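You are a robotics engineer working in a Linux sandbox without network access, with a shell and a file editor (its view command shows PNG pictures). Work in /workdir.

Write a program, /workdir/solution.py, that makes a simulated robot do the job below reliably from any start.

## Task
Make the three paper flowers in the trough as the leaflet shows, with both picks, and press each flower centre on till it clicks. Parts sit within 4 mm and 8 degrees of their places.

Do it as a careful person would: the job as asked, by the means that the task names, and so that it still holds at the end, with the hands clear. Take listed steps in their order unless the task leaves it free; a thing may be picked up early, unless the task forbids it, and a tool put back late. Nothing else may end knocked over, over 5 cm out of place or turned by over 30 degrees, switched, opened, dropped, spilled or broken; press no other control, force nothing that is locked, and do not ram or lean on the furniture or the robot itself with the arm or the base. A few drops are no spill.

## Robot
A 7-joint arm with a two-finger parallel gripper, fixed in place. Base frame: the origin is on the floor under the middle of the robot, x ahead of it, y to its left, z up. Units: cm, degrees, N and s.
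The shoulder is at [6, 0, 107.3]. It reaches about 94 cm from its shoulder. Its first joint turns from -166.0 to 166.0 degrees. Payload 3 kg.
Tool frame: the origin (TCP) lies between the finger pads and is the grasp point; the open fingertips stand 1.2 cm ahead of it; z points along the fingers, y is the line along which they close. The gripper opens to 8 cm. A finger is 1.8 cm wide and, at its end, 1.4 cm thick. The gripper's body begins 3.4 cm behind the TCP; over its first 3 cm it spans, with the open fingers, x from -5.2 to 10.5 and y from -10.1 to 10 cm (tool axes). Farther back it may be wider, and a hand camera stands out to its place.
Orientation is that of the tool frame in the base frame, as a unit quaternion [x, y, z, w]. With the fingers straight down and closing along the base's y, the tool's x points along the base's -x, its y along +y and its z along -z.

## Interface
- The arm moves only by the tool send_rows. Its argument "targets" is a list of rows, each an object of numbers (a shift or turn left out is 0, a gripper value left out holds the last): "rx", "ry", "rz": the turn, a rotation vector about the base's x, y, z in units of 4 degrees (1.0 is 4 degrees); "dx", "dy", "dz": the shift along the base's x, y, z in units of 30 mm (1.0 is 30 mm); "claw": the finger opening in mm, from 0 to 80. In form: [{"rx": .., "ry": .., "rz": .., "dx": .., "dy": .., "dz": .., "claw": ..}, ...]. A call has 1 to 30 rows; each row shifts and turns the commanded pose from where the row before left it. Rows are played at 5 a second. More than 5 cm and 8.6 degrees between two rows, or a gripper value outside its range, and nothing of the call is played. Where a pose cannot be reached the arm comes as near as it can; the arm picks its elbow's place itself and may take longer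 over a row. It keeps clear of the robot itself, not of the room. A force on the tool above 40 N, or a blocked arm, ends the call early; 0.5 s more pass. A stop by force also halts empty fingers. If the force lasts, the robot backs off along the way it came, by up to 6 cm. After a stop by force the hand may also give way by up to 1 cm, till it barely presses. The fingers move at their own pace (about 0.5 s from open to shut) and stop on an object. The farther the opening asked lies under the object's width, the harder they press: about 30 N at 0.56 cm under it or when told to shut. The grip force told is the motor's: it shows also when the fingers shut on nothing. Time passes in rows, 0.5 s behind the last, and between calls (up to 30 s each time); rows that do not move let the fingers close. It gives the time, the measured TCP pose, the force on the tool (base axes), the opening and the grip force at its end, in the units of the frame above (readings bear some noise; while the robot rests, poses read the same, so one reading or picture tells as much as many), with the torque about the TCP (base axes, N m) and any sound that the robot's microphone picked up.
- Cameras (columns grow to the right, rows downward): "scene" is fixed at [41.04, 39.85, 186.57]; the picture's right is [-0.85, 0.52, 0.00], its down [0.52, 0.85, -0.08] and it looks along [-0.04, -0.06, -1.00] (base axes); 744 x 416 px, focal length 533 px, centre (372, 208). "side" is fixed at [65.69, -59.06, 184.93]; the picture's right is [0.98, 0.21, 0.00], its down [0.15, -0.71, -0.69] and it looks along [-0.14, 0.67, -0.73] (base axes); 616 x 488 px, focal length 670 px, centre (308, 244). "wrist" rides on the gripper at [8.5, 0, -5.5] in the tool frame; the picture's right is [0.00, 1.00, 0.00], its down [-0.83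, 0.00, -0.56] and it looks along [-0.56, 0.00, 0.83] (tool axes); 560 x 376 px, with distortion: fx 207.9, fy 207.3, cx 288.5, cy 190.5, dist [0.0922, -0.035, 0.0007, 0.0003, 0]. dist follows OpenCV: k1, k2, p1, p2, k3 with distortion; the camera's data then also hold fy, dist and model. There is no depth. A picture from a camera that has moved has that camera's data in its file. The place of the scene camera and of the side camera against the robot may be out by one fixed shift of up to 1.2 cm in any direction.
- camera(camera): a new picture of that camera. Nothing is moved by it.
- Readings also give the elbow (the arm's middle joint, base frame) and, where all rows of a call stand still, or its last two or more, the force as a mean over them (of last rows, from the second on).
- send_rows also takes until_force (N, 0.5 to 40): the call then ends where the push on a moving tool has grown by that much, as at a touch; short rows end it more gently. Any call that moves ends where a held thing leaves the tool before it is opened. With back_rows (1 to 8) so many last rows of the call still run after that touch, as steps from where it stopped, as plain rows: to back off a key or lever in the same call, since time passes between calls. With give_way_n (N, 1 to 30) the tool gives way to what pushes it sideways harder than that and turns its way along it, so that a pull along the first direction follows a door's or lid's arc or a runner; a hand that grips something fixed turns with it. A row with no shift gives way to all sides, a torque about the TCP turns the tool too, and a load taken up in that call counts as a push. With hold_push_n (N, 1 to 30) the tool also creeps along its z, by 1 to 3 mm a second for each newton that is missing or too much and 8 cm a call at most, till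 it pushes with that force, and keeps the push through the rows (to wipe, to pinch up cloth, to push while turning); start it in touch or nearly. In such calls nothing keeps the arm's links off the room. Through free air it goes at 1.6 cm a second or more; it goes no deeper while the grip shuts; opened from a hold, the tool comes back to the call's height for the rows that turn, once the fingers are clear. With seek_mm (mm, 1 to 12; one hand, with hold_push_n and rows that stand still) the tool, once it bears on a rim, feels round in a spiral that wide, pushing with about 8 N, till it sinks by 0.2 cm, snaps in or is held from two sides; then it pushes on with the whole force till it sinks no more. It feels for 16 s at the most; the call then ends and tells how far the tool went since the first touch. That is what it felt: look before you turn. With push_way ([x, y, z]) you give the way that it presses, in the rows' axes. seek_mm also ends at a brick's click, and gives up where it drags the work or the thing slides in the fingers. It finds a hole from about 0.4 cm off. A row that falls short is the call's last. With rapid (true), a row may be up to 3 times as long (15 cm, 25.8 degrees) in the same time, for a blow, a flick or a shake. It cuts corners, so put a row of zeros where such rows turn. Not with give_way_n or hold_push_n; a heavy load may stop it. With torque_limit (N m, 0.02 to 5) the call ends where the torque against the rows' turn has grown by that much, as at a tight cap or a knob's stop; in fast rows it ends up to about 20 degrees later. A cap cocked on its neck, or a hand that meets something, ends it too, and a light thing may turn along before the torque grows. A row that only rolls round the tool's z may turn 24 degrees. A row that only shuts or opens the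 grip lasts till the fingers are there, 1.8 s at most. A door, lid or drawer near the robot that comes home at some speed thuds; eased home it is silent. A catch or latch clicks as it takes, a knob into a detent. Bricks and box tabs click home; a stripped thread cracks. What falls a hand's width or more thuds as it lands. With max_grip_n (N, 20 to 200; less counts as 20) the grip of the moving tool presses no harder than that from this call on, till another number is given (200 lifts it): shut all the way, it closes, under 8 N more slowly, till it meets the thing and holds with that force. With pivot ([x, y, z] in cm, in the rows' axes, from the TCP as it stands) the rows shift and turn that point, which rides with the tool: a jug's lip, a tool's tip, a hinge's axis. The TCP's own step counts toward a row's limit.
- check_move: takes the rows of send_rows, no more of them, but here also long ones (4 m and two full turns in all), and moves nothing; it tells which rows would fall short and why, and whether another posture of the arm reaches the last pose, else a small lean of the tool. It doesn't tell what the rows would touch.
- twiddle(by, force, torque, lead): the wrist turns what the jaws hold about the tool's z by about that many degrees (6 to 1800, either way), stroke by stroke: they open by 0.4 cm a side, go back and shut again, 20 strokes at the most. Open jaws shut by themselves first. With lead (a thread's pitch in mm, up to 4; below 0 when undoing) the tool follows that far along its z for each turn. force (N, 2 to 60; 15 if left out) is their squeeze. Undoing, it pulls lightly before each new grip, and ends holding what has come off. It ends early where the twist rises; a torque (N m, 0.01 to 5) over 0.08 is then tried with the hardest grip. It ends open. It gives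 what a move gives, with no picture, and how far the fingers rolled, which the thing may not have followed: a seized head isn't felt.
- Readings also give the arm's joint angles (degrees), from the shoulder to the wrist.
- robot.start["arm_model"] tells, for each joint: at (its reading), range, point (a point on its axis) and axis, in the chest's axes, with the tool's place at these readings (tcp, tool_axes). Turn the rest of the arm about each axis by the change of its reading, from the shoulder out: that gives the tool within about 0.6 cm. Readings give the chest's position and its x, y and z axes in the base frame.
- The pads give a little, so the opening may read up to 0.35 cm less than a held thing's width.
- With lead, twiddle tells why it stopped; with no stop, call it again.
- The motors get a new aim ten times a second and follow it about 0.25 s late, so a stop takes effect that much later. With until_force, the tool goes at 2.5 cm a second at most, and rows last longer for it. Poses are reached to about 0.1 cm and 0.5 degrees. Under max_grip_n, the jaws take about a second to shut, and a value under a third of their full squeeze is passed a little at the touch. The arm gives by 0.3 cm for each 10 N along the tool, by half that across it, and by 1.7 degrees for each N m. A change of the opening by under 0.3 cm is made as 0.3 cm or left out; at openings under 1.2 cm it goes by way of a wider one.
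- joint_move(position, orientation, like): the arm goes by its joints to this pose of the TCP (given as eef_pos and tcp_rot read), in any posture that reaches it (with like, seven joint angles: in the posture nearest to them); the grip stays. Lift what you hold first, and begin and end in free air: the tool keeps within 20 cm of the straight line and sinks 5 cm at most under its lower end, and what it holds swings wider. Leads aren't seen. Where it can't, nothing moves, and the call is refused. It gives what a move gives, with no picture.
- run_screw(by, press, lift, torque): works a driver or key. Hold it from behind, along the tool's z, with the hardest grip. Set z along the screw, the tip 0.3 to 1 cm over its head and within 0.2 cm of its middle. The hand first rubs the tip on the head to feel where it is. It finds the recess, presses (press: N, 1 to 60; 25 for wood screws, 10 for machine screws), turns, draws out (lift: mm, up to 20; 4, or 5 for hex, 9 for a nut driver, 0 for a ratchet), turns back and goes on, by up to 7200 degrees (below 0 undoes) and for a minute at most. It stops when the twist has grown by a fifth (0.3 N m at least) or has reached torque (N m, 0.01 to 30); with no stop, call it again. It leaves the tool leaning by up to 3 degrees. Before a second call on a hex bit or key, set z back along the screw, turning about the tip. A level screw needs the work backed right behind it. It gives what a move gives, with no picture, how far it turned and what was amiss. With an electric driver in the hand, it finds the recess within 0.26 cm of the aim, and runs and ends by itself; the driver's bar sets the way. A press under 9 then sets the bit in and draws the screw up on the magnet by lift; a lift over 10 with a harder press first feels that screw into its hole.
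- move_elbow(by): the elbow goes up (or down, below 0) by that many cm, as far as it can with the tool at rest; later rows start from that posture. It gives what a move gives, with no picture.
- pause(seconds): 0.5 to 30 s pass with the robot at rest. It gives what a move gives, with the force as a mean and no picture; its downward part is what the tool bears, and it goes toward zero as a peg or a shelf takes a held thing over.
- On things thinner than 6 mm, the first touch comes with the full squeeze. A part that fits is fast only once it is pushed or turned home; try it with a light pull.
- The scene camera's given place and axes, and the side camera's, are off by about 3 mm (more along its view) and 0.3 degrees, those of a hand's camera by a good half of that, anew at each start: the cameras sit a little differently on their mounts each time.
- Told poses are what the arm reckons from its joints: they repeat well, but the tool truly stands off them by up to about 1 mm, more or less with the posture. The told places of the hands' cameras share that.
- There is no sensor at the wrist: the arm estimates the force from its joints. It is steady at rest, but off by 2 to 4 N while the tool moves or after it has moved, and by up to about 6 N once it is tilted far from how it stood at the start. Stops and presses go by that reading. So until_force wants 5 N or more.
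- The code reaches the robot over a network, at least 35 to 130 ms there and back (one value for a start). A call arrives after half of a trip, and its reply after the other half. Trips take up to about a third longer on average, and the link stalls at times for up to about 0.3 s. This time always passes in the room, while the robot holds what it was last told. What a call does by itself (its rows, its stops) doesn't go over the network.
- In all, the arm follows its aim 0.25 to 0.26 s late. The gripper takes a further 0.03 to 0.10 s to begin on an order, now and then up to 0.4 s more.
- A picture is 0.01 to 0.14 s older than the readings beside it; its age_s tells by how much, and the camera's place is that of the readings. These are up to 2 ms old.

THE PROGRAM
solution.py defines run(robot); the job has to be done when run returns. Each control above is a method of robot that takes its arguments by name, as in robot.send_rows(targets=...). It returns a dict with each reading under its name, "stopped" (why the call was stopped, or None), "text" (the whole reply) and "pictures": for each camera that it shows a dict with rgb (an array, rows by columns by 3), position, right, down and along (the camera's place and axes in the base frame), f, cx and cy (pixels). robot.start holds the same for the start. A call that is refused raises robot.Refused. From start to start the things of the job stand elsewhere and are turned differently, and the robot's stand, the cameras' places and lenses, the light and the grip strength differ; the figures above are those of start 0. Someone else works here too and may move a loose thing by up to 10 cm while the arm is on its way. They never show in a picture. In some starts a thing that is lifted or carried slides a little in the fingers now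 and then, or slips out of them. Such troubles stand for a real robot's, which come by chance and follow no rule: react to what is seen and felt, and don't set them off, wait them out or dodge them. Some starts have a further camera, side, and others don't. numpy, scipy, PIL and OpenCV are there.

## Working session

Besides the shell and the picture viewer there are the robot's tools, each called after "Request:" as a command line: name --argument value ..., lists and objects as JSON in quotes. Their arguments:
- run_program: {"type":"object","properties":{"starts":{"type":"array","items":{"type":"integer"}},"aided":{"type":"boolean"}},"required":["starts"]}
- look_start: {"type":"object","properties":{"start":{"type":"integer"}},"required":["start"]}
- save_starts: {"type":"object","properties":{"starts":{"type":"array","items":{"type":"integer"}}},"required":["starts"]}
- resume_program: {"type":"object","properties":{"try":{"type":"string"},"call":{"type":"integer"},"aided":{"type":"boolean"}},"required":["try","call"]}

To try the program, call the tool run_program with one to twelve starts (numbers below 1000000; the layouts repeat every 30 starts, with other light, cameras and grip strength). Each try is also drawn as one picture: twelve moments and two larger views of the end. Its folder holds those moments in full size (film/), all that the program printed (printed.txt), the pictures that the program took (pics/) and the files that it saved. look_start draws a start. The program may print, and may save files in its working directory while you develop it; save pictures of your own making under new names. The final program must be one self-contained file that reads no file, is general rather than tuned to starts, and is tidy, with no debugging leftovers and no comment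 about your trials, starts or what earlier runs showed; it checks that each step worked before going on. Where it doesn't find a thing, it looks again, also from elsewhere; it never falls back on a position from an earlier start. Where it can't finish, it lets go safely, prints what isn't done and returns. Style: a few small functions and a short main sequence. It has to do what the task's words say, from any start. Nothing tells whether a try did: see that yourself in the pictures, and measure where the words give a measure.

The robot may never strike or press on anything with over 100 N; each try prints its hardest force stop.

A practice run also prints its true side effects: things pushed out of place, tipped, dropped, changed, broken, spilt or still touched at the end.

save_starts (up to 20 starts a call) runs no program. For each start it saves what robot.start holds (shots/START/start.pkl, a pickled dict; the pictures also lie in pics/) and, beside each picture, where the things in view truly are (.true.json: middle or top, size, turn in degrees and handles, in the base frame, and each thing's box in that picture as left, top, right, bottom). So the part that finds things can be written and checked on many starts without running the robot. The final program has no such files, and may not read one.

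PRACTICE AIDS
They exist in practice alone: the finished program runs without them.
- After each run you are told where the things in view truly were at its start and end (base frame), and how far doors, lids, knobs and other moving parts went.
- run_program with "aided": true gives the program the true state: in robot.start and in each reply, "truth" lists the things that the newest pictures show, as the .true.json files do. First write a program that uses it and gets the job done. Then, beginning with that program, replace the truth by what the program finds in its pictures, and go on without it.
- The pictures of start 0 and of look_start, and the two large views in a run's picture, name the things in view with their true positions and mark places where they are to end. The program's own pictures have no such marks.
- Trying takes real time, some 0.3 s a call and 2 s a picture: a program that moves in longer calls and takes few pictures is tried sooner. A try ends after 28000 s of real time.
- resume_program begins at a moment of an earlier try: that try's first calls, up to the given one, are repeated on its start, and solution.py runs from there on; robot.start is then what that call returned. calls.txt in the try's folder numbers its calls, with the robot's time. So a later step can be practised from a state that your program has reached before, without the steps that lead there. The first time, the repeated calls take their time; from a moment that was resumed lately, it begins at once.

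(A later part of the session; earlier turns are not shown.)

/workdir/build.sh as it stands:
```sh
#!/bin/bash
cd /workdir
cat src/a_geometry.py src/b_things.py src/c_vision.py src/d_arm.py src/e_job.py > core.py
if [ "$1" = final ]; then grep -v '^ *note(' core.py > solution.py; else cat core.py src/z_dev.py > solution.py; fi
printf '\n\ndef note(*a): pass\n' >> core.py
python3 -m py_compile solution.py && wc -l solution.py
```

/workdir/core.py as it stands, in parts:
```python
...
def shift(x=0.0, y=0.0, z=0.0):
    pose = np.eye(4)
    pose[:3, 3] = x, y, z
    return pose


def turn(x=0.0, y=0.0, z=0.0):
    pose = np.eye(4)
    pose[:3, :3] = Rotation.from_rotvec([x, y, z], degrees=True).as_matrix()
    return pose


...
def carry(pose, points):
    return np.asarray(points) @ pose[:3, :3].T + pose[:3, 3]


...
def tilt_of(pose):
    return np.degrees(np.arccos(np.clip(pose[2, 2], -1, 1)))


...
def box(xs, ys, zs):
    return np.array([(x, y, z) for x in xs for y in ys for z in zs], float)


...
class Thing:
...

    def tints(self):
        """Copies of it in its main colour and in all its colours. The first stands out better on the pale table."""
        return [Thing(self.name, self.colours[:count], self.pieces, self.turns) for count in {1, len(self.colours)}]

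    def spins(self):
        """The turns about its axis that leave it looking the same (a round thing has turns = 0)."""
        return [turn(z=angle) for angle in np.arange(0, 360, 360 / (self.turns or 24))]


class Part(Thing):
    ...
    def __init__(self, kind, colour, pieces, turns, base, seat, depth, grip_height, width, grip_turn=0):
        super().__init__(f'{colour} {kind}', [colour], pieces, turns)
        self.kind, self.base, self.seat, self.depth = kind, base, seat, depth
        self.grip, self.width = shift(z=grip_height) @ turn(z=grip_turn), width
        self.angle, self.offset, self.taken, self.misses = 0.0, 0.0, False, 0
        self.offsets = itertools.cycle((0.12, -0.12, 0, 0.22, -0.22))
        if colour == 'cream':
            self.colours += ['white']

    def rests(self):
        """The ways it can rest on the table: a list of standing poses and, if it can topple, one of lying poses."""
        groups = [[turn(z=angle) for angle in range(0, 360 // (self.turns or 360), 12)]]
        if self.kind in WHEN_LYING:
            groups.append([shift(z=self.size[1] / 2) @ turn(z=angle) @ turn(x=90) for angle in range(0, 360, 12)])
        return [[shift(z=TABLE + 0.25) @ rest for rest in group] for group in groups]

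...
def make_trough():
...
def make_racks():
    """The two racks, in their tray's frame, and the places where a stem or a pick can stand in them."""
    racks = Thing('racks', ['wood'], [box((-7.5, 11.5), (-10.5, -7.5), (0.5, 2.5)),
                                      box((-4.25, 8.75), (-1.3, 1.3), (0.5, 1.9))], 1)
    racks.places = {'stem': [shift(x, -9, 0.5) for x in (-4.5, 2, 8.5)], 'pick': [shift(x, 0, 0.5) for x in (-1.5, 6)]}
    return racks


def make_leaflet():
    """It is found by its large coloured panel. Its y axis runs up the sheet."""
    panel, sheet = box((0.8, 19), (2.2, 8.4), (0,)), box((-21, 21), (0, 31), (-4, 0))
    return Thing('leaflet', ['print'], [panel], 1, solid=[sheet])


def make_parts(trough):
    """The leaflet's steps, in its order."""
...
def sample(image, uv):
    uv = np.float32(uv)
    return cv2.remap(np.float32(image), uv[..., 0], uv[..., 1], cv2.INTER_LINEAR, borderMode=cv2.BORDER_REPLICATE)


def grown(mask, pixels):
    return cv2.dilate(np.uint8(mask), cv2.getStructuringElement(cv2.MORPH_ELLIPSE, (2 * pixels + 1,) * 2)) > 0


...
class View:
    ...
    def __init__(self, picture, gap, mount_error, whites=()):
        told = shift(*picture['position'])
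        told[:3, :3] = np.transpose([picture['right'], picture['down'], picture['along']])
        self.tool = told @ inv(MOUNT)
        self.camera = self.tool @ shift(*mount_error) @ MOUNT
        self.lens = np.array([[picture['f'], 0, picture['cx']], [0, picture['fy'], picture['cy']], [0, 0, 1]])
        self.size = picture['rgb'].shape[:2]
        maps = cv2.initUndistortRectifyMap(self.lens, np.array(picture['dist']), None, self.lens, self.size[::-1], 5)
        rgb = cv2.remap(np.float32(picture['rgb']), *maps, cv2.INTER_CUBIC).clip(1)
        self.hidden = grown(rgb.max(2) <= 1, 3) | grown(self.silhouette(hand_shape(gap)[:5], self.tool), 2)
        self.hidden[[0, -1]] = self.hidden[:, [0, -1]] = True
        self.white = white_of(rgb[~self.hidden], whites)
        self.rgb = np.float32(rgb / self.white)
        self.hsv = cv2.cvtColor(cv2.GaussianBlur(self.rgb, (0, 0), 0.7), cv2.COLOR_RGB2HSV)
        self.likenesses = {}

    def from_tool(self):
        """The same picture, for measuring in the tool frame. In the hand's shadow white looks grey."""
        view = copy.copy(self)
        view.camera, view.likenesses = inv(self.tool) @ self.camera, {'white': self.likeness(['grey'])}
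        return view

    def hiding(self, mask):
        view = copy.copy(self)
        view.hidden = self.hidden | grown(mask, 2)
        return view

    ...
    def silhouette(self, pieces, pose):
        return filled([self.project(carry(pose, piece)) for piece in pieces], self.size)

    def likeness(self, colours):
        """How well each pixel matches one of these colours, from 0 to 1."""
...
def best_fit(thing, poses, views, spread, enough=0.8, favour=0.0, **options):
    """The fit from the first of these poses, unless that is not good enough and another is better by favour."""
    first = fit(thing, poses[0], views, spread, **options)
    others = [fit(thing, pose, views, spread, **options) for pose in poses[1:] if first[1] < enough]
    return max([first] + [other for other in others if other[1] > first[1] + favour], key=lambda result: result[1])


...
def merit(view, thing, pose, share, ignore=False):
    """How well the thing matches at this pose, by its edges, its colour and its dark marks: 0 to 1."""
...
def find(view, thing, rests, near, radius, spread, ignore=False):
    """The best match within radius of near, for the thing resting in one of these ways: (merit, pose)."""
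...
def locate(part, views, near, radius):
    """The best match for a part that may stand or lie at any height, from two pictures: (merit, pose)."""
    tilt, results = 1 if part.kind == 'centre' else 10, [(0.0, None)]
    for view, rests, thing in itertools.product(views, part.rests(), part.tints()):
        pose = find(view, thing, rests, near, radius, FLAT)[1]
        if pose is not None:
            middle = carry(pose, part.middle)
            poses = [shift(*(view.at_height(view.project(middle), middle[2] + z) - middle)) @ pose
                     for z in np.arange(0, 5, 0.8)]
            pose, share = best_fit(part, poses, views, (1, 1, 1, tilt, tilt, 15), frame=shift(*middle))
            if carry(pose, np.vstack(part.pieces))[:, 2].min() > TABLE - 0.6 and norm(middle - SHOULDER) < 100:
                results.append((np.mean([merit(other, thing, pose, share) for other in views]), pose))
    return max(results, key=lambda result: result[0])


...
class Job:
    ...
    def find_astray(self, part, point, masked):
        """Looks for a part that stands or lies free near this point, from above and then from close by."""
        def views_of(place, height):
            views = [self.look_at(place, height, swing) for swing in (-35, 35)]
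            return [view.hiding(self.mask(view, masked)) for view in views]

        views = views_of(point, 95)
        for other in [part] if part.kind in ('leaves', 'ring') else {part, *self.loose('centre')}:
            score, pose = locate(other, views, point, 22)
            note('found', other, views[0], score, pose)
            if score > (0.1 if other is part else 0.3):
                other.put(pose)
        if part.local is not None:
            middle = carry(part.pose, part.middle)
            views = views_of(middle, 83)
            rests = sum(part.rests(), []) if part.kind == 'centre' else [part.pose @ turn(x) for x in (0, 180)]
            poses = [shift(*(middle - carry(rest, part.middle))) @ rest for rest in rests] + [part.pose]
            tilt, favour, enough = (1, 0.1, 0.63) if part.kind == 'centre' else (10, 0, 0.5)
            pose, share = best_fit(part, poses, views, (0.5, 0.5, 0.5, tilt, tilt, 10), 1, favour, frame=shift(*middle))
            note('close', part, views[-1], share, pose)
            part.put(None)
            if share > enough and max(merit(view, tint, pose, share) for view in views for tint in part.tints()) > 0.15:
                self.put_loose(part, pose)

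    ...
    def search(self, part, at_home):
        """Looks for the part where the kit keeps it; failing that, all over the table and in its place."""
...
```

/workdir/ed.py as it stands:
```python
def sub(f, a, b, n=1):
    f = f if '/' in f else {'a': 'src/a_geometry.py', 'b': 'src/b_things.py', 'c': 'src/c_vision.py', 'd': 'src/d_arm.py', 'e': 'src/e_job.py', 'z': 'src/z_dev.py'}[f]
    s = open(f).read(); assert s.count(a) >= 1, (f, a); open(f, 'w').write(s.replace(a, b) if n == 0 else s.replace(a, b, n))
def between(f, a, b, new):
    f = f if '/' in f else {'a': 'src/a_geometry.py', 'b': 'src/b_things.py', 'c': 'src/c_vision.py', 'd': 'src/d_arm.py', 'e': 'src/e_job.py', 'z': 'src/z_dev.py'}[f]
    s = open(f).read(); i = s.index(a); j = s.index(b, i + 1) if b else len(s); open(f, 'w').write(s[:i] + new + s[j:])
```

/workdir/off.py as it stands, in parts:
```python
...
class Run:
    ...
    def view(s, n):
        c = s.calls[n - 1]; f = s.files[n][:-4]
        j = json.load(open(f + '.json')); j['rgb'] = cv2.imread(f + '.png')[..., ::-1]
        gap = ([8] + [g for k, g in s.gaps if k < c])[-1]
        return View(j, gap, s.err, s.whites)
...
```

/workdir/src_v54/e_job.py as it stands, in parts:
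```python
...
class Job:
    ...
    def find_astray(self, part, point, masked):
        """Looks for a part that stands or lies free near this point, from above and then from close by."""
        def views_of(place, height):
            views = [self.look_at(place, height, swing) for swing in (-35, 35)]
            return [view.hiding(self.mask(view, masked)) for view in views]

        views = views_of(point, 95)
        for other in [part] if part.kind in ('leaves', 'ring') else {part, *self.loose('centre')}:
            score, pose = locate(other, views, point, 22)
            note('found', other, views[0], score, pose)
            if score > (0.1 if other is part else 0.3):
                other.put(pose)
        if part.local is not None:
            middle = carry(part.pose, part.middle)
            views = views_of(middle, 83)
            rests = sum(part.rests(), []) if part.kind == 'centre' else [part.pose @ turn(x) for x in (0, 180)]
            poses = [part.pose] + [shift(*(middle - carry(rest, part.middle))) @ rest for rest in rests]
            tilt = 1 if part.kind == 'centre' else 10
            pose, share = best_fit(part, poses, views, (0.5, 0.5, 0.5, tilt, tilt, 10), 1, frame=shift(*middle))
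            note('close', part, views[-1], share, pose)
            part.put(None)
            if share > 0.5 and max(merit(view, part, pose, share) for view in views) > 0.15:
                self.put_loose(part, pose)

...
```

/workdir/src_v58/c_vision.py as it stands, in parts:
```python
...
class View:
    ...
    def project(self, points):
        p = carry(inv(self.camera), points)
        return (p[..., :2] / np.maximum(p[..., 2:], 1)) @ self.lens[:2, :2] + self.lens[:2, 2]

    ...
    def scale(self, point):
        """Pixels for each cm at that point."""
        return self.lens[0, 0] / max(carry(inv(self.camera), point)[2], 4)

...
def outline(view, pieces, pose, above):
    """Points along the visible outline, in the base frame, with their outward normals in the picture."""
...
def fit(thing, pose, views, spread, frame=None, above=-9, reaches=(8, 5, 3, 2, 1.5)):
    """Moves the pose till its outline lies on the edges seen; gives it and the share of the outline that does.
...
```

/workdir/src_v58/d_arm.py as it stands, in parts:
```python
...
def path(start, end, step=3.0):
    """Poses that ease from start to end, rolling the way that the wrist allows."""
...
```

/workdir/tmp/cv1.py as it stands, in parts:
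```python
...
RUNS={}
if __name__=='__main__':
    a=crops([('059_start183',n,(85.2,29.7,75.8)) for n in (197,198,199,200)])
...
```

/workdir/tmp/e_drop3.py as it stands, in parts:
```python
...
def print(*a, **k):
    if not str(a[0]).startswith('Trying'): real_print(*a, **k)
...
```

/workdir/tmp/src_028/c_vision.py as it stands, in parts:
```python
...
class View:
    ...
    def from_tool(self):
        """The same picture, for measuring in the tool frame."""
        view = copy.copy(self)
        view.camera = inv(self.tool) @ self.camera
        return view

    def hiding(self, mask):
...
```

View /workdir/tmp/v.png

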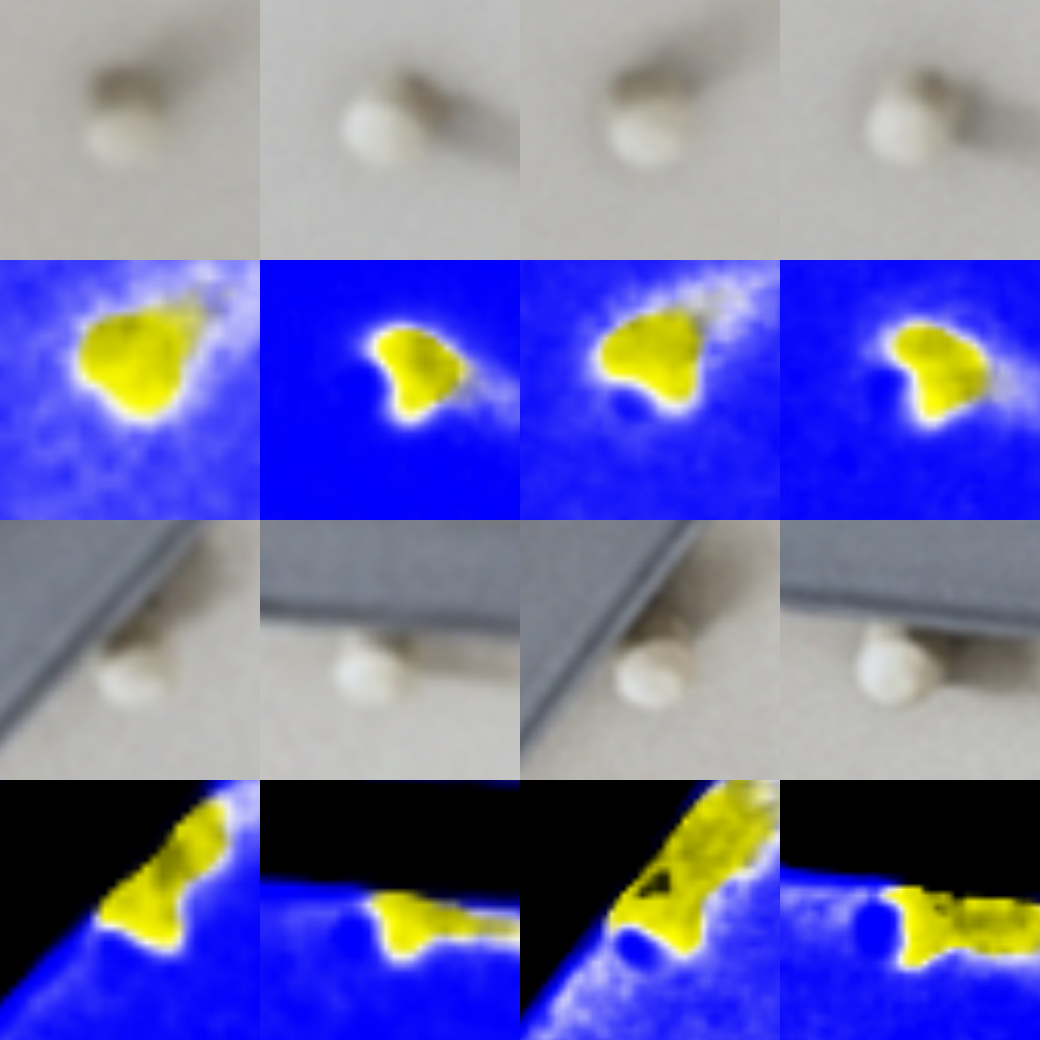

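```bash
cd /workdir && cat > tmp/cr_data.py <<'E'
import sys; sys.path.insert(0,'.')
from off import *
import pickle
D=[]
for d in sorted(glob.glob('runs/04[3-9]*')+glob.glob('runs/05*')):
    try: L=open(d+'/log.txt').read().split('\n')
    except: continue
    ev=[(i,l) for i,l in enumerate(L) if re.match(r' p\d+ (found|close|rest) cream',l)]
    R=None
    for k in range(1,len(ev)):
        if ' found ' in ev[k-1][1] and ' close ' in ev[k][1] and 'None' not in ev[k-1][1]:
            try: R=R or Run(d[5:])
            except Exception as e: break
            f,c=[re.match(r' p(\d+) \w+ cream centre (\S+) \[(.*?)\] yaw (\S+) tilt (\S+)',ev[j][1]).groups() for j in (k-1,k)]
            if int(c[0])!=int(f[0])+2: continue
            taken=any(' rest ' in l for _,l in ev[k+1:k+4]) and not any(' found ' in l for _,l in ev[k+1:k+3])
            try: V=[R.view(int(c[0])-1),R.view(int(c[0]))]; W=[R.view(int(f[0])-1),R.view(int(f[0]))]
            except Exception: continue
            p=np.array(c[2].split(),float); pf=np.array(f[2].split(),float)
            if d.endswith('059_start183'): taken=norm(pf[:2]-(85.2,29.7))<1.5
            if d.endswith('059_start186'): taken=norm(pf[:2]-(84.6,25.6))<1.5
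            if not taken and d[5:8]=='059' and int(c[0])>300: continue
            D.append(dict(run=d[5:],n=int(c[0]),found=pf,fyaw=float(f[3]),ftilt=float(f[4]),fs=float(f[1]),pos=p,share=float(c[1]),tilt=float(c[4]),yaw=float(c[3]),true=bool(taken)))
pickle.dump(D,open('tmp/cream.pkl','wb'))
print(len(D),sum(x['true'] for x in D))
for x in D:
    if (x['true'] and (x['share']<.9 or x['pos'][2]<75.25)) or (not x['true'] and x['share']>.55): print(x['run'],x['n'],x['true'],x['fs'],x['share'],x['pos'],x['tilt'])
E
time python3 tmp/cr_data.py
```

```text
178 87
053_start1 697 False 0.25 0.93 [47.09 27.63 75.67] 89.9
053_start1 702 False 0.16 0.95 [47.97 28.29 75.62] 90.0
053_start1 707 False 0.22 0.95 [46.5  28.46 75.73] 90.0
053_start1 712 False 0.3 0.81 [48.19 28.63 75.56] 90.0
053_start1 717 False 0.33 0.75 [48.67 27.87 75.71] 90.0
053_start1 722 False 0.3 0.79 [49.46 26.41 75.75] 90.1
053_start1 726 False 0.13 0.81 [49.47 26.45 75.76] 90.0
053_start1 730 False 0.23 0.79 [48.63 25.34 75.8 ] 90.0
053_start1 734 True 0.21 0.79 [48.66 26.62 75.37] 90.1
054_start150 173 True 0.72 0.86 [87.43  8.81 75.61] 0.0
054_start153 202 False 0.28 0.72 [85.94 29.75 75.46] 90.0
054_start153 206 False 0.23 0.78 [84.38 29.82 75.77] 90.0
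054_start153 236 False 0.27 0.7 [85.17 29.66 74.83] 0.0
054_start153 240 False 0.19 0.72 [84.42 29.85 75.61] 90.0
056_start156 177 True 0.23 0.84 [84.71 25.64 75.15] 0.1
056_start159 175 False 0.79 1.0 [91.88 15.27 75.41] 0.0
056_start163 173 False 0.85 1.0 [86.12 13.24 75.44] 0.1
056_start167 181 True 0.66 0.85 [74.58 26.21 75.49] 0.0
057_start22 411 True 0.71 0.8 [75.41 16.58 77.59] 0.1
057_start9 282 False 0.71 0.95 [92.04 15.37 75.14] 0.0
059_start180 173 True 0.25 0.79 [87.37  8.78 75.71] 0.0
059_start183 200 True 0.24 0.44 [85.49 29.83 75.43] 0.0
059_start183 204 True 0.26 0.6 [85.09 29.67 74.8 ] 0.0
059_start183 234 True 0.24 0.44 [85.5  29.85 75.41] 0.0
059_start183 238 True 0.24 0.57 [85.28 29.73 74.57] 0.0
059_start183 271 True 0.27 0.46 [85.44 29.8  75.44] 0.0
059_start183 279 True 0.28 0.61 [85.28 29.74 74.51] 0.0
059_start183 307 True 0.24 0.44 [85.57 29.84 75.35] 0.0
059_start183 324 True 0.28 0.61 [85.25 29.72 74.56] 0.0
059_start183 328 True 0.27 0.55 [84.29 29.81 75.67] 90.0
059_start183 332 True 0.27 0.58 [84.36 29.81 75.49] 90.0
059_start183 358 True 0.18 0.48 [84.45 29.23 75.87] 0.0
059_start183 366 True 0.26 0.47 [85.5  29.84 75.43] 0.0
059_start186 170 True 0.25 0.62 [84.71 25.59 75.28] 0.1
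059_start186 184 True 0.2 0.52 [84.52 25.88 76.04] 90.0
059_start186 257 True 0.2 0.58 [83.38 25.83 77.49] 90.0
059_start186 269 True 0.15 0.63 [84.48 26.84 75.33] 90.0
059_start186 314 True 0.22 0.58 [83.16 27.33 75.26] 90.0
059_start186 334 True 0.23 0.49 [83.44 25.83 77.39] 90.0
059_start189 162 False 0.56 0.94 [91.8  15.31 75.2 ] 0.0
real	1m35.937s
user	1m33.978s
sys	0m2.435s
```

```bash
cd /workdir && cat > tmp/cr_prep.py <<'E'
import sys; sys.path.insert(0,'.')
from off import *
import pickle
D=pickle.load(open('tmp/cream.pkl','rb')); RS={}; out=[]
for x in D:
    if x['share']>.69: x['true']=True
    if x['true'] and x['share']>=.9 and x['pos'][2]>75.25 and np.random.rand()<.7: continue
    R=RS.get(x['run']) or Run(x['run']); RS={x['run']:R}
    V=[R.view(x['n']+k) for k in (-1,0)]
    for v in V: v.rgb=np.float16(v.rgb); v.hsv=None
    x['views']=V; out.append(x)
pickle.dump(out,open('/tmp/cream_v.pkl','wb')); print(len(out),sum(x['true'] for x in out))
E
python3 tmp/cr_prep.py
cat > tmp/cr_eval.py <<'E'
import sys; sys.path.insert(0,'.')
from off import *
import core, pickle
def load():
    D=pickle.load(open('/tmp/cream_v.pkl','rb'))
    for x in D:
        for v in x['views']: v.rgb=np.float32(v.rgb); v.hsv=cv2.cvtColor(cv2.GaussianBlur(v.rgb,(0,0),0.7),cv2.COLOR_RGB2HSV); v.likenesses={}
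        x['pose']=shift(*x['found'])@turn(z=x['fyaw'])@turn(x=x['ftilt'])
    return D
part=make_parts(make_trough())[-1]
def close(x):
    views=x['views']; middle=carry(x['pose'],part.middle)
    poses=[shift(*(middle-carry(r,part.middle)))@r for r in sum(part.rests(),[])]+[x['pose']]
    pose,share=best_fit(part,poses,views,(0.5,0.5,0.5,1,1,10),1,0.1,frame=shift(*middle))
    return pose,share,max(merit(v,t,pose,share) for v in views for t in part.tints())
def report(D,f):
    T=[];F=[]
    for x in D:
        pose,share,m=f(x); (T if x['true'] else F).append((round(share,2),round(m,2),x['run'],x['n'],x['share'],carry(pose,part.middle),round(tilt_of(pose))))
    T.sort(key=lambda t:t[0]); F.sort(key=lambda t:-t[0])
    print('TRUE'); [print(*t) for t in T if t[0]<.9 or t[4]<.75]; print('FALSE'); [print(*t) for t in F[:14]]
def find_edges(view, colours, uv, normals, reach):
    t = np.arange(-reach - 2.5, reach + 2.6, 0.5)
    at = uv[:, None] + normals[:, None] * t[:, None]
    aside = 0.8 * normals[:, None, ::-1] * [1, -1]
    rgb = sum(sample(view.rgb, at + k * aside) for k in (-1, 0, 1)) / 3
    step = norm(rgb[:, 4:] - rgb[:, :-4], axis=2)[:, 2:-2]
    like = sample(view.likeness(colours), at); out = sample(view.likeness(colours[:1]), at)
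    worth = (step * like[:, :-8] * (1 - 0.7 * out[:, 8:]))[:, 1:-1] * (1 - 0.5 * (t[5:-5] / reach) ** 2)
    worth *= (step[:, 1:-1] >= step[:, :-2]) & (step[:, 1:-1] >= step[:, 2:])
    i, k = np.arange(len(uv)), worth.argmax(1)
    a, b, c = step[i, k], step[i, k + 1], step[i, k + 2]
    return t[5:-5][k] + np.clip((c - a) / (8 * b - 4 * a - 4 * c + 1e-9), -0.5, 0.5), np.minimum(worth[i, k] / 0.05, 1)
if __name__=='__main__':
    core.find_edges=find_edges
    report(load(),close)
E
time python3 tmp/cr_eval.py
```

```text
131 56
TRUE
0.52 0.21 053_start1 707 0.95 [47.28 28.34 75.69] 0
0.54 0.26 059_start186 314 0.58 [83.79 26.38 76.23] 90
0.55 0.2 053_start1 712 0.81 [47.93 27.94 75.78] 0
0.59 0.28 059_start186 184 0.52 [83.96 26.26 76.26] 90
0.63 0.18 059_start186 269 0.63 [83.73 27.1  75.3 ] 90
0.63 0.3 059_start186 334 0.49 [83.37 26.05 77.22] 90
0.64 0.24 059_start186 257 0.58 [82.73 26.42 77.56] 90
0.65 0.29 059_start183 358 0.48 [84.39 29.61 76.58] 90
0.65 0.19 059_start186 170 0.62 [84.73 25.6  76.1 ] 0
0.66 0.27 059_start183 234 0.44 [85.22 29.69 75.39] 0
0.67 0.27 059_start183 238 0.57 [85.29 29.74 75.34] 0
0.68 0.29 053_start1 717 0.75 [48.32 27.23 75.99] 0
0.7 0.28 059_start183 328 0.55 [85.13 29.64 75.58] 0
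0.71 0.3 059_start183 271 0.46 [85.22 29.7  75.38] 0
0.71 0.29 059_start183 279 0.61 [85.29 29.74 75.28] 0
0.71 0.31 059_start183 324 0.61 [85.25 29.72 75.35] 0
0.72 0.3 059_start183 200 0.44 [85.23 29.71 75.39] 0
0.72 0.3 059_start183 204 0.6 [85.1  29.67 75.55] 0
0.73 0.24 054_start153 202 0.72 [85.23 29.67 75.69] 0
0.73 0.29 059_start183 307 0.44 [85.3  29.73 75.29] 0
0.75 0.3 059_start183 366 0.47 [85.26 29.72 75.35] 0
0.76 0.29 054_start153 236 0.7 [85.17 29.66 75.64] 0
0.76 0.31 059_start183 332 0.58 [85.24 29.69 75.37] 0
0.77 0.33 053_start1 730 0.79 [49.09 26.03 75.65] 0
0.78 0.64 057_start22 411 0.8 [75.41 16.57 78.38] 0
0.78 0.54 059_start180 173 0.79 [87.36  8.78 76.52] 0
0.79 0.36 053_start1 734 0.79 [49.14 26.03 75.55] 0
0.81 0.32 053_start1 726 0.81 [49.1  26.02 75.71] 0
0.82 0.26 054_start153 206 0.78 [85.13 29.64 75.82] 0
0.84 0.34 054_start153 240 0.72 [84.76 29.73 75.89] 90
0.84 0.3 056_start156 177 0.84 [84.71 25.64 75.96] 0
0.85 0.39 053_start1 722 0.79 [49.01 25.76 75.75] 90
0.85 0.64 056_start167 181 0.85 [74.58 26.22 76.3 ] 0
0.86 0.67 054_start150 173 0.86 [87.43  8.81 76.41] 0
FALSE
0.6 0.2 059_start183 210 0.38 [48.31 65.06 75.75] 90
0.6 0.2 059_start183 255 0.44 [48.16 65.28 75.67] 90
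0.59 0.3 059_start186 273 0.45 [ 75.34 -14.75  75.04] 90
0.57 0.27 059_start186 180 0.46 [ 75.3  -14.71  75.15] 90
0.55 0.18 059_start183 299 0.46 [48.25 65.16 75.67] 90
0.54 0.19 059_start186 188 0.49 [83.63 26.86 75.91] 90
0.54 0.18 059_start186 293 0.51 [83.42 26.93 75.75] 90
0.53 0.24 054_start153 192 0.38 [67.96 -7.33 75.71] 90
0.53 0.17 059_start183 287 0.45 [48.36 65.04 75.78] 90
0.53 0.21 059_start186 277 0.39 [28.26 79.8  76.54] 90
0.52 0.14 054_start153 188 0.34 [69.3  -5.85 76.36] 90
0.52 0.15 054_start153 212 0.48 [48.65 65.23 75.44] 90
0.52 0.26 059_start183 194 0.34 [ 78.73 -18.22  75.07] 90
0.51 0.16 059_start183 222 0.51 [62.53 18.28 77.31] 90
real	0m59.922s
user	0m57.684s
sys	0m2.859s
```

```bash
cd /workdir && cat > tmp/cr_2.py <<'E'
from cr_eval import *
core.find_edges=find_edges
D=load()
def floor_fit(x,pose,z):
    V=x['views']; m=carry(pose,part.middle); cam=np.mean([v.camera[:3,3] for v in V],0)
    p=cam+(m-cam)*(z+.8-cam[2])/(m[2]-cam[2])
    return fit(part,shift(p[0],p[1],z),V,(.5,.5,.01,.1,.1,1))
def draw(x,pose,k=240,r=2.2):
    out=[]
    for v in x['views']:
        p=carry(pose,part.middle); u=v.project(p); s=v.scale(p)*r; a=k/(2*s)
        M=np.array([[a,0,-(u[0]-s)*a],[0,a,-(u[1]-s)*a]])
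        im=cv2.warpAffine(np.uint8(((v.rgb-.4)*330).clip(0,255))[...,::-1].copy(),M,(k,k),flags=cv2.INTER_CUBIC)
        P,N=outline(v,part.pieces,pose,-9); uv=v.project(P); miss,cl=find_edges(v,part.colours,uv,N,1.5)
        for q,n,m,c in zip(uv,N,miss,cl):
            cv2.circle(im,tuple(np.int32(M@[*q,1])),2,(255,0,0),-1); cv2.circle(im,tuple(np.int32(M@[*(q+n*m),1])),3,(0,int(255*c),int(255*(1-c))),-1)
        out.append(im)
    return np.hstack(out)
rows=[]
for r,n in (('059_start183',200),('059_start186',170),('059_start183',210),('059_start186',180),('056_start156',177),('059_start186',188),('054_start153',192),('053_start1',712)):
    x=[x for x in D if (x['run'],x['n'])==(r,n)][0]
    pose,s,m=close(x); p2,s2=floor_fit(x,pose,75); print(r,n,round(s,2),round(s2,2),p2[:3,3]); rows.append(draw(x,p2))
cv2.imwrite('tmp/v.png',np.vstack([np.hstack(rows[i:i+2]) for i in range(0,8,2)]))
E
cd tmp && cd .. && python3 tmp/cr_2.py
```

```text
059_start183 200 0.72 0.72 [84.97 29.58 75.  ]
059_start186 170 0.65 0.6 [84.92 25.66 75.  ]
059_start183 210 0.6 0.4 [48.48 65.21 75.  ]
059_start186 180 0.57 0.37 [ 75.25 -14.65  75.  ]
056_start156 177 0.84 0.86 [84.83 25.68 75.  ]
059_start186 188 0.54 0.42 [83.82 27.01 75.  ]
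054_start153 192 0.53 0.41 [67.98 -7.42 75.  ]
053_start1 712 0.55 0.55 [47.93 27.93 75.  ]
```

View /workdir/tmp/v.png

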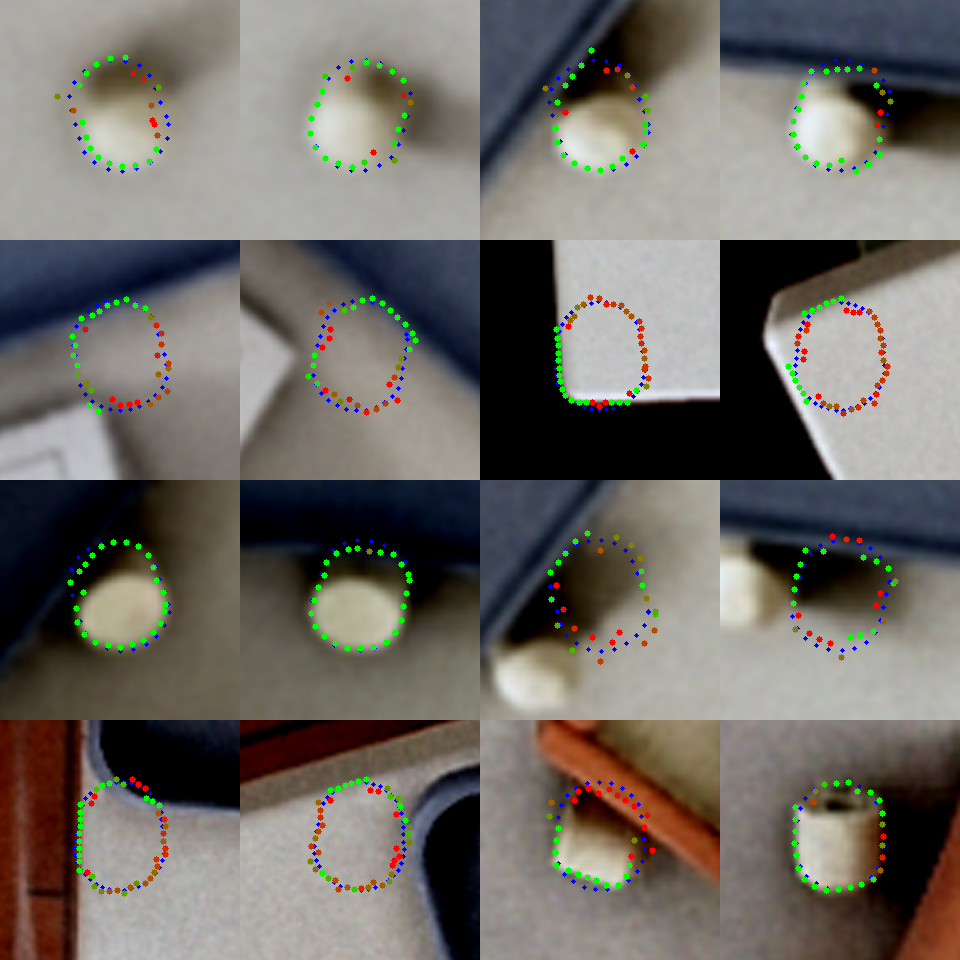

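```bash
cd /workdir && cat > tmp/cr_3.py <<'E'
from cr_eval import *
D=load()
def gleam(v,k=35,a=.02,b=.04):
    V=v.hsv[...,2]; th=cv2.morphologyEx(V,cv2.MORPH_TOPHAT,np.ones((k,k)))
    v.likenesses['gleam']=v.likeness(['white'])*np.clip((th-a)/b,0,1)
for x in D:
    for v in x['views']: gleam(v)
part.colours[1]='gleam'
def close(x):
    views=x['views']; middle=carry(x['pose'],part.middle)
    poses=[shift(*(middle-carry(r,part.middle)))@r for r in sum(part.rests(),[])]+[x['pose']]
    pose,share=best_fit(part,poses,views,(0.5,0.5,0.5,1,1,10),1,0.1,frame=shift(*middle))
    return pose,share,np.mean([merit(v,part,pose,share) for v in views])
if __name__=='__main__':
    report(D,close)
    rows=[]
    for r,n in (('059_start183',200),('059_start186',170),('059_start183',210),('059_start186',180),('056_start156',177),('054_start153',206),('054_start153',192),('053_start1',712)):
        x=[x for x in D if (x['run'],x['n'])==(r,n)][0]; out=[]
        for v in x['views']:
            p=carry(x['pose'],part.middle); u=v.project(p); s=v.scale(p)*5; a=240/(2*s)
            M=np.array([[a,0,-(u[0]-s)*a],[0,a,-(u[1]-s)*a]])
            out.append(cv2.warpAffine(np.uint8(np.dstack([v.likeness(['gleam']),v.likeness(['cream']),v.likeness(['cream'])])*255),M,(240,240)))
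        rows.append(np.hstack(out))
    cv2.imwrite('tmp/v.png',np.vstack([np.hstack(rows[i:i+2]) for i in range(0,8,2)]))
E
python3 tmp/cr_3.py
```

```text
TRUE
0.51 0.14 059_start186 334 0.49 [83.13 26.38 77.12] 90
0.52 0.09 053_start1 707 0.95 [47.28 28.34 75.69] 0
0.55 0.17 053_start1 712 0.81 [47.93 27.94 75.78] 0
0.55 0.3 059_start183 358 0.48 [84.53 29.28 76.52] 0
0.57 0.18 059_start186 184 0.52 [83.94 26.41 76.09] 90
0.57 0.11 059_start186 314 0.58 [83.76 26.76 75.28] 90
0.6 0.16 059_start186 257 0.58 [82.82 26.43 77.49] 90
0.6 0.16 059_start186 269 0.63 [83.74 27.12 75.3 ] 90
0.66 0.36 059_start183 234 0.44 [85.22 29.7  75.39] 0
0.66 0.33 059_start183 238 0.57 [85.29 29.74 75.34] 0
0.67 0.33 059_start186 170 0.62 [84.75 25.61 76.08] 0
0.71 0.38 059_start183 279 0.61 [85.29 29.74 75.29] 0
0.71 0.37 059_start183 324 0.61 [85.25 29.72 75.35] 0
0.71 0.39 059_start183 328 0.55 [85.13 29.64 75.57] 0
0.72 0.38 059_start183 200 0.44 [85.23 29.71 75.39] 0
0.72 0.39 059_start183 204 0.6 [85.1  29.67 75.55] 0
0.72 0.37 059_start183 271 0.46 [85.22 29.69 75.37] 0
0.72 0.38 059_start183 307 0.44 [85.31 29.73 75.29] 0
0.73 0.34 054_start153 202 0.72 [85.23 29.67 75.69] 0
0.76 0.3 053_start1 717 0.75 [48.24 27.18 75.73] 90
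0.76 0.42 054_start153 236 0.7 [85.17 29.66 75.64] 0
0.76 0.4 059_start183 332 0.58 [85.24 29.69 75.37] 0
0.76 0.39 059_start183 366 0.47 [85.26 29.71 75.35] 0
0.78 0.57 057_start22 411 0.8 [75.41 16.57 78.38] 0
0.78 0.51 059_start180 173 0.79 [87.36  8.78 76.52] 0
0.79 0.31 053_start1 734 0.79 [49.14 26.03 75.56] 0
0.8 0.3 053_start1 726 0.81 [49.11 26.02 75.7 ] 0
0.8 0.32 053_start1 730 0.79 [49.09 26.03 75.65] 0
0.82 0.38 054_start153 206 0.78 [85.13 29.64 75.82] 0
0.83 0.44 054_start153 240 0.72 [84.96 29.74 75.98] 90
0.84 0.38 053_start1 722 0.79 [49.01 25.76 75.75] 90
0.85 0.6 056_start167 181 0.85 [74.58 26.22 76.3 ] 0
0.86 0.62 054_start150 173 0.86 [87.43  8.81 76.41] 0
0.86 0.26 056_start156 177 0.84 [84.71 25.63 75.96] 0
FALSE
0.54 0.14 059_start186 188 0.49 [83.58 26.77 75.5 ] 90
0.53 0.12 059_start186 293 0.51 [83.36 27.04 75.53] 90
0.51 0.14 059_start183 222 0.51 [62.53 18.29 77.3 ] 90
0.49 0.2 058_start177 175 0.49 [69.48  1.84 76.3 ] 0
0.48 0.1 054_start153 212 0.48 [48.63 65.21 75.49] 90
0.48 0.09 057_start22 398 0.49 [53.4  19.88 75.24] 90
0.46 0.2 057_start22 394 0.47 [53.66 -0.29 75.22] 90
0.46 0.13 059_start186 212 0.47 [71.65 16.39 76.61] 90
0.46 0.12 059_start186 216 0.46 [80.33 20.52 77.27] 90
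0.46 0.16 059_start186 277 0.39 [28.26 79.84 76.5 ] 90
0.45 0.13 054_start153 244 0.55 [43.4  39.71 80.15] 90
0.45 0.18 059_start186 204 0.45 [63.54 24.24 77.07] 90
0.44 0.15 059_start183 299 0.46 [48.38 65.22 75.37] 90
0.44 0.07 059_start186 180 0.46 [ 75.31 -14.71  75.14] 90
```

View /workdir/tmp/v.png

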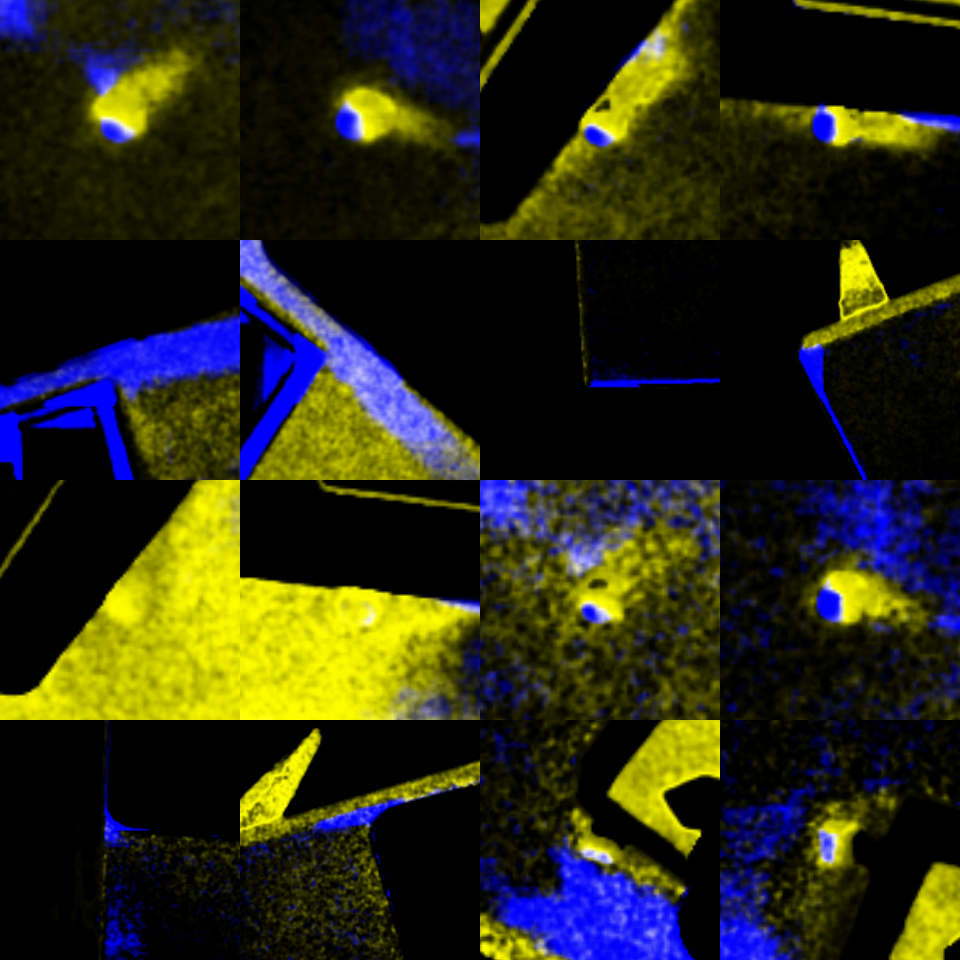

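```bash
cd /workdir && cat > tmp/cr_far.py <<'E'
import sys; sys.path.insert(0,'.')
from off import *
import pickle
KNOWN={'059_start183':(85.1,29.65,75.8),'059_start186':(84.8,25.65,75.8),'054_start153':(85.1,29.65,75.8)}
tr,lf,rk=make_trough(),make_leaflet(),make_racks()
def pose_of(l):
    m=re.search(r'\[(.*?)\] yaw (\S+) tilt (\S+)',l); return shift(*map(float,m.group(1).split()))@turn(z=float(m.group(2)))@turn(x=float(m.group(3)))
out=[]
for d in sorted(glob.glob('runs/05[3-9]*')):
    if d[5:8]=='055': continue
    L=open(d+'/log.txt').read().split('\n'); name=d[5:]; R=None; P={}; cnt=0
    for i,l in enumerate(L):
        for k,pat in (('t',' base trough '),('l',' leaflet '),('r',' racks ')):
            if pat in l and l.startswith(' p') and 'None' not in l: P[k]=pose_of(l)
        m=re.match(r' p(\d+) found cream centre (\S+)',l)
        if not m: continue
        n=int(m.group(1)); nxt=[q for q in L[i+1:i+30] if re.match(r' p\d+ (found|close) cream',q)][:1]
        if name in KNOWN:
            if n>250: continue
            true=np.array(KNOWN[name])
        elif nxt and 'close' in nxt[0] and float(nxt[0].split()[4])>.69: true=carry(pose_of(nxt[0]),(0,0,.8))
        else: continue
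        if name not in KNOWN and float(m.group(2))>.6 and np.random.rand()<.6: continue
        R=R or Run(name); V=[R.view(n-1),R.view(n)]; W=[]
        for v in V:
            mk=v.silhouette(lf.solid,P['l'])|v.silhouette([box((-11.6,11.6),(-4,4),(0,4.8)),box((-10.3,10.3),(-2.2,3.4),(4.8,12))],P['t'])|v.silhouette(rk.solid,P['r'])
            v=v.hiding(grown(mk|v.hidden,1)); v.rgb=np.float16(v.rgb); v.hsv=None; W.append(v)
        point=np.mean([carry(v.tool,(-3,0,18)) for v in V],0)
        out.append(dict(run=name,n=n,true=true,point=point,views=W,old=float(m.group(2)),oldp=None if 'None' in l else carry(pose_of(l),(0,0,.8))))
pickle.dump(out,open('/tmp/cream_far.pkl','wb')); print(len(out))
E
python3 tmp/cr_far.py
cat > tmp/p59.py <<'E'
import sys; sys.path.insert(0,'.')
from ed import *
between('b', "    def tints(self):", "    def spins(self):", "")
sub('b', """            self.colours += ['white']
""", """            self.colours, self.edge = ['gleam'], ['cream', 'gleam']
""")
sub('c', """        view.camera, view.likenesses = inv(self.tool) @ self.camera, {'white': self.likeness(['grey'])}
""", """        view.camera = inv(self.tool) @ self.camera
        view.likenesses = dict.fromkeys(('white', 'gleam'), self.likeness(['grey']))
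""")
sub('c', """        self.likenesses = {}

""", """        self.likenesses = {}
        # Cream is much like the table. What sets a small cream thing off is that it is brighter than all round it.
        brighter = cv2.morphologyEx(self.hsv[..., 2], cv2.MORPH_TOPHAT, np.ones((25, 25)))
        self.likenesses['gleam'] = self.likeness(['cream', 'white']) * np.clip((brighter - 0.025) / 0.04, 0, 1)

""")
sub('c', "    for view, rests, thing in itertools.product(views, part.rests(), part.tints()):\n        pose = find(view, thing, rests,", "    for view, rests in itertools.product(views, part.rests()):\n        pose = find(view, part, rests,")
sub('c', "merit(other, thing, pose, share) for other in views]), pose))", "merit(other, part, pose, share) for other in views]), pose))")
sub('e', "max(merit(view, tint, pose, share) for view in views for tint in part.tints()) > 0.15", "max(merit(view, part, pose, share) for view in views) > 0.15")
E
cp core.py /tmp/core_old.py; python3 tmp/p59.py && ./build.sh
cat > tmp/cr_4.py <<'E'
import sys; sys.path.insert(0,'.')
from off import *
import pickle
K,A,B=[float(a) for a in sys.argv[1:4]]
def prep(v):
    v.rgb=np.float32(v.rgb); v.hsv=cv2.cvtColor(cv2.GaussianBlur(v.rgb,(0,0),0.7),cv2.COLOR_RGB2HSV); v.likenesses={}
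    b=cv2.morphologyEx(v.hsv[...,2],cv2.MORPH_TOPHAT,np.ones((int(K),int(K))))
    v.likenesses['gleam']=v.likeness(['cream','white'])*np.clip((b-A)/B,0,1)
part=make_parts(make_trough())[-1]
D=pickle.load(open('/tmp/cream_far.pkl','rb')); good=[];F=[]
for x in D:
    for v in x['views']: prep(v)
    s,p=locate(part,x['views'],x['point'],22); dist=norm((x['true']-x['point'])[:2])
    e=99 if p is None else norm(carry(p,part.middle)-x['true']); eo=99 if x['oldp'] is None else norm(x['oldp']-x['true'])
    if e<1.2: good.append(round(s,2))
    else: F.append(round(s,2))
    if (dist<22 and (e>.7 or s<.3)) or (e>1.2 and s>.2): print(x['run'],x['n'],f'dist {dist:.0f} new {s:.2f} err {e:.1f} | old {x["old"]} err {eo:.1f}', None if p is None else carry(p,part.middle))
print('good',sorted(good)); print('false',sorted(F))
E
time python3 tmp/cr_4.py 25 0.025 0.04 | sed 's/np.float64//g'
```

```text
114
1489 solution.py
053_start1 700 dist 1 new 0.28 err 0.2 | old 0.16 err 0.3 [47.34 28.37 75.7 ]
053_start1 705 dist 1 new 0.29 err 0.3 | old 0.22 err 0.2 [47.27 28.24 75.99]
053_start1 724 dist 13 new 0.24 err 0.3 | old 0.13 err 0.3 [49.19 26.01 75.92]
054_start153 138 dist 20 new 0.29 err 5.3 | old 0.28 err 0.4 [81.49 26.16 77.61]
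054_start153 204 dist 13 new 0.25 err 0.1 | old 0.23 err 0.1 [85.12 29.67 75.87]
054_start153 210 dist 47 new 0.20 err 51.3 | old 0.18 err 51.0 [48.3  65.34 76.24]
054_start153 214 dist 61 new 0.21 err 51.6 | old 0.17 err 52.6 [48.27 65.85 75.94]
054_start153 238 dist 13 new 0.25 err 0.1 | old 0.19 err 0.1 [85.14 29.66 75.72]
056_start156 175 dist 17 new 0.30 err 1.0 | old 0.23 err 0.7 [84.1  25.32 76.65]
057_start7 303 dist 19 new 0.20 err 0.3 | old 0.2 err 0.3 [68.66 20.48 77.6 ]
059_start183 154 dist 20 new 0.21 err 4.8 | old 0.27 err 0.3 [81.75 26.44 76.97]
059_start183 192 dist 34 new 0.20 err 48.3 | old 0.18 err 48.3 [ 78.64 -18.25  75.4 ]
059_start183 198 dist 14 new 0.20 err 0.2 | old 0.24 err 0.1 [85.15 29.69 75.61]
059_start183 208 dist 47 new 0.23 err 51.4 | old 0.18 err 51.2 [48.04 65.3  76.07]
059_start183 212 dist 61 new 0.20 err 51.5 | old 0.12 err 44.8 [48.2  65.55 75.85]
059_start183 232 dist 14 new 0.18 err 0.3 | old 0.24 err 0.2 [85.24 29.7  75.52]
059_start183 244 dist 47 new 0.25 err 51.2 | old 0.21 err 43.2 [47.71 64.62 76.78]
059_start183 248 dist 61 new 0.22 err 52.4 | old 0.1 err 44.8 [47.15 65.73 76.47]
059_start186 145 dist 18 new 0.20 err 14.2 | old 0.21 err 2.8 [73.81 34.34 77.87]
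059_start186 156 dist 25 new 0.20 err 15.2 | old 0.18 err 18.4 [72.75 34.69 78.19]
059_start186 168 dist 17 new 0.19 err 13.6 | old 0.25 err 0.8 [74.61 34.61 77.02]
059_start186 182 dist 17 new 0.20 err 0.4 | old 0.2 err 1.2 [84.6  25.72 76.13]
059_start186 202 dist 17 new 0.23 err 13.7 | old 0.28 err 21.3 [74.26 34.22 77.57]
059_start186 206 dist 27 new 0.21 err 15.6 | old 0.22 err 21.8 [72.03 34.03 79.05]
059_start186 218 dist 17 new 0.23 err 0.5 | old 0.17 err 10.0 [84.61 25.68 76.25]
good [(0.18), (0.2), (0.2), (0.2), (0.23), (0.24), (0.25), (0.25), (0.28), (0.29), (0.3), (0.31), (0.33), (0.35), (0.35), (0.36), (0.38), (0.4), (0.41), (0.41), (0.41), (0.46), (0.46), (0.47), (0.49), (0.52), (0.52), (0.55), (0.55), (0.59), (0.63), (0.67), (0.69), (0.69), (0.69), (0.7), (0.7), (0.71), (0.71), (0.72), (0.72), (0.73), (0.75), (0.75), (0.77), (0.79), (0.8), (0.8), (0.82), (0.82), (0.83), (0.83), (0.83), (0.84), (0.85), (0.87), (0.87), (0.87), (0.88), (0.9), (0.9)]
false [(0.05), (0.05), (0.06), (0.06), (0.07), (0.07), (0.07), (0.08), (0.08), (0.08), (0.08), (0.09), (0.09), (0.09), (0.09), (0.09), (0.1), (0.1), (0.1), (0.11), (0.12), (0.13), (0.13), (0.13), (0.13), (0.14), (0.14), (0.14), (0.14), (0.15), (0.16), (0.16), (0.16), (0.16), (0.17), (0.17), (0.19), (0.19), (0.19), (0.2), (0.2), (0.2), (0.2), (0.2), (0.2), (0.21), (0.21), (0.21), (0.22), (0.23), (0.23), (0.25), (0.29)]
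real	2m52.093s
user	2m50.688s
sys	0m1.652s
```

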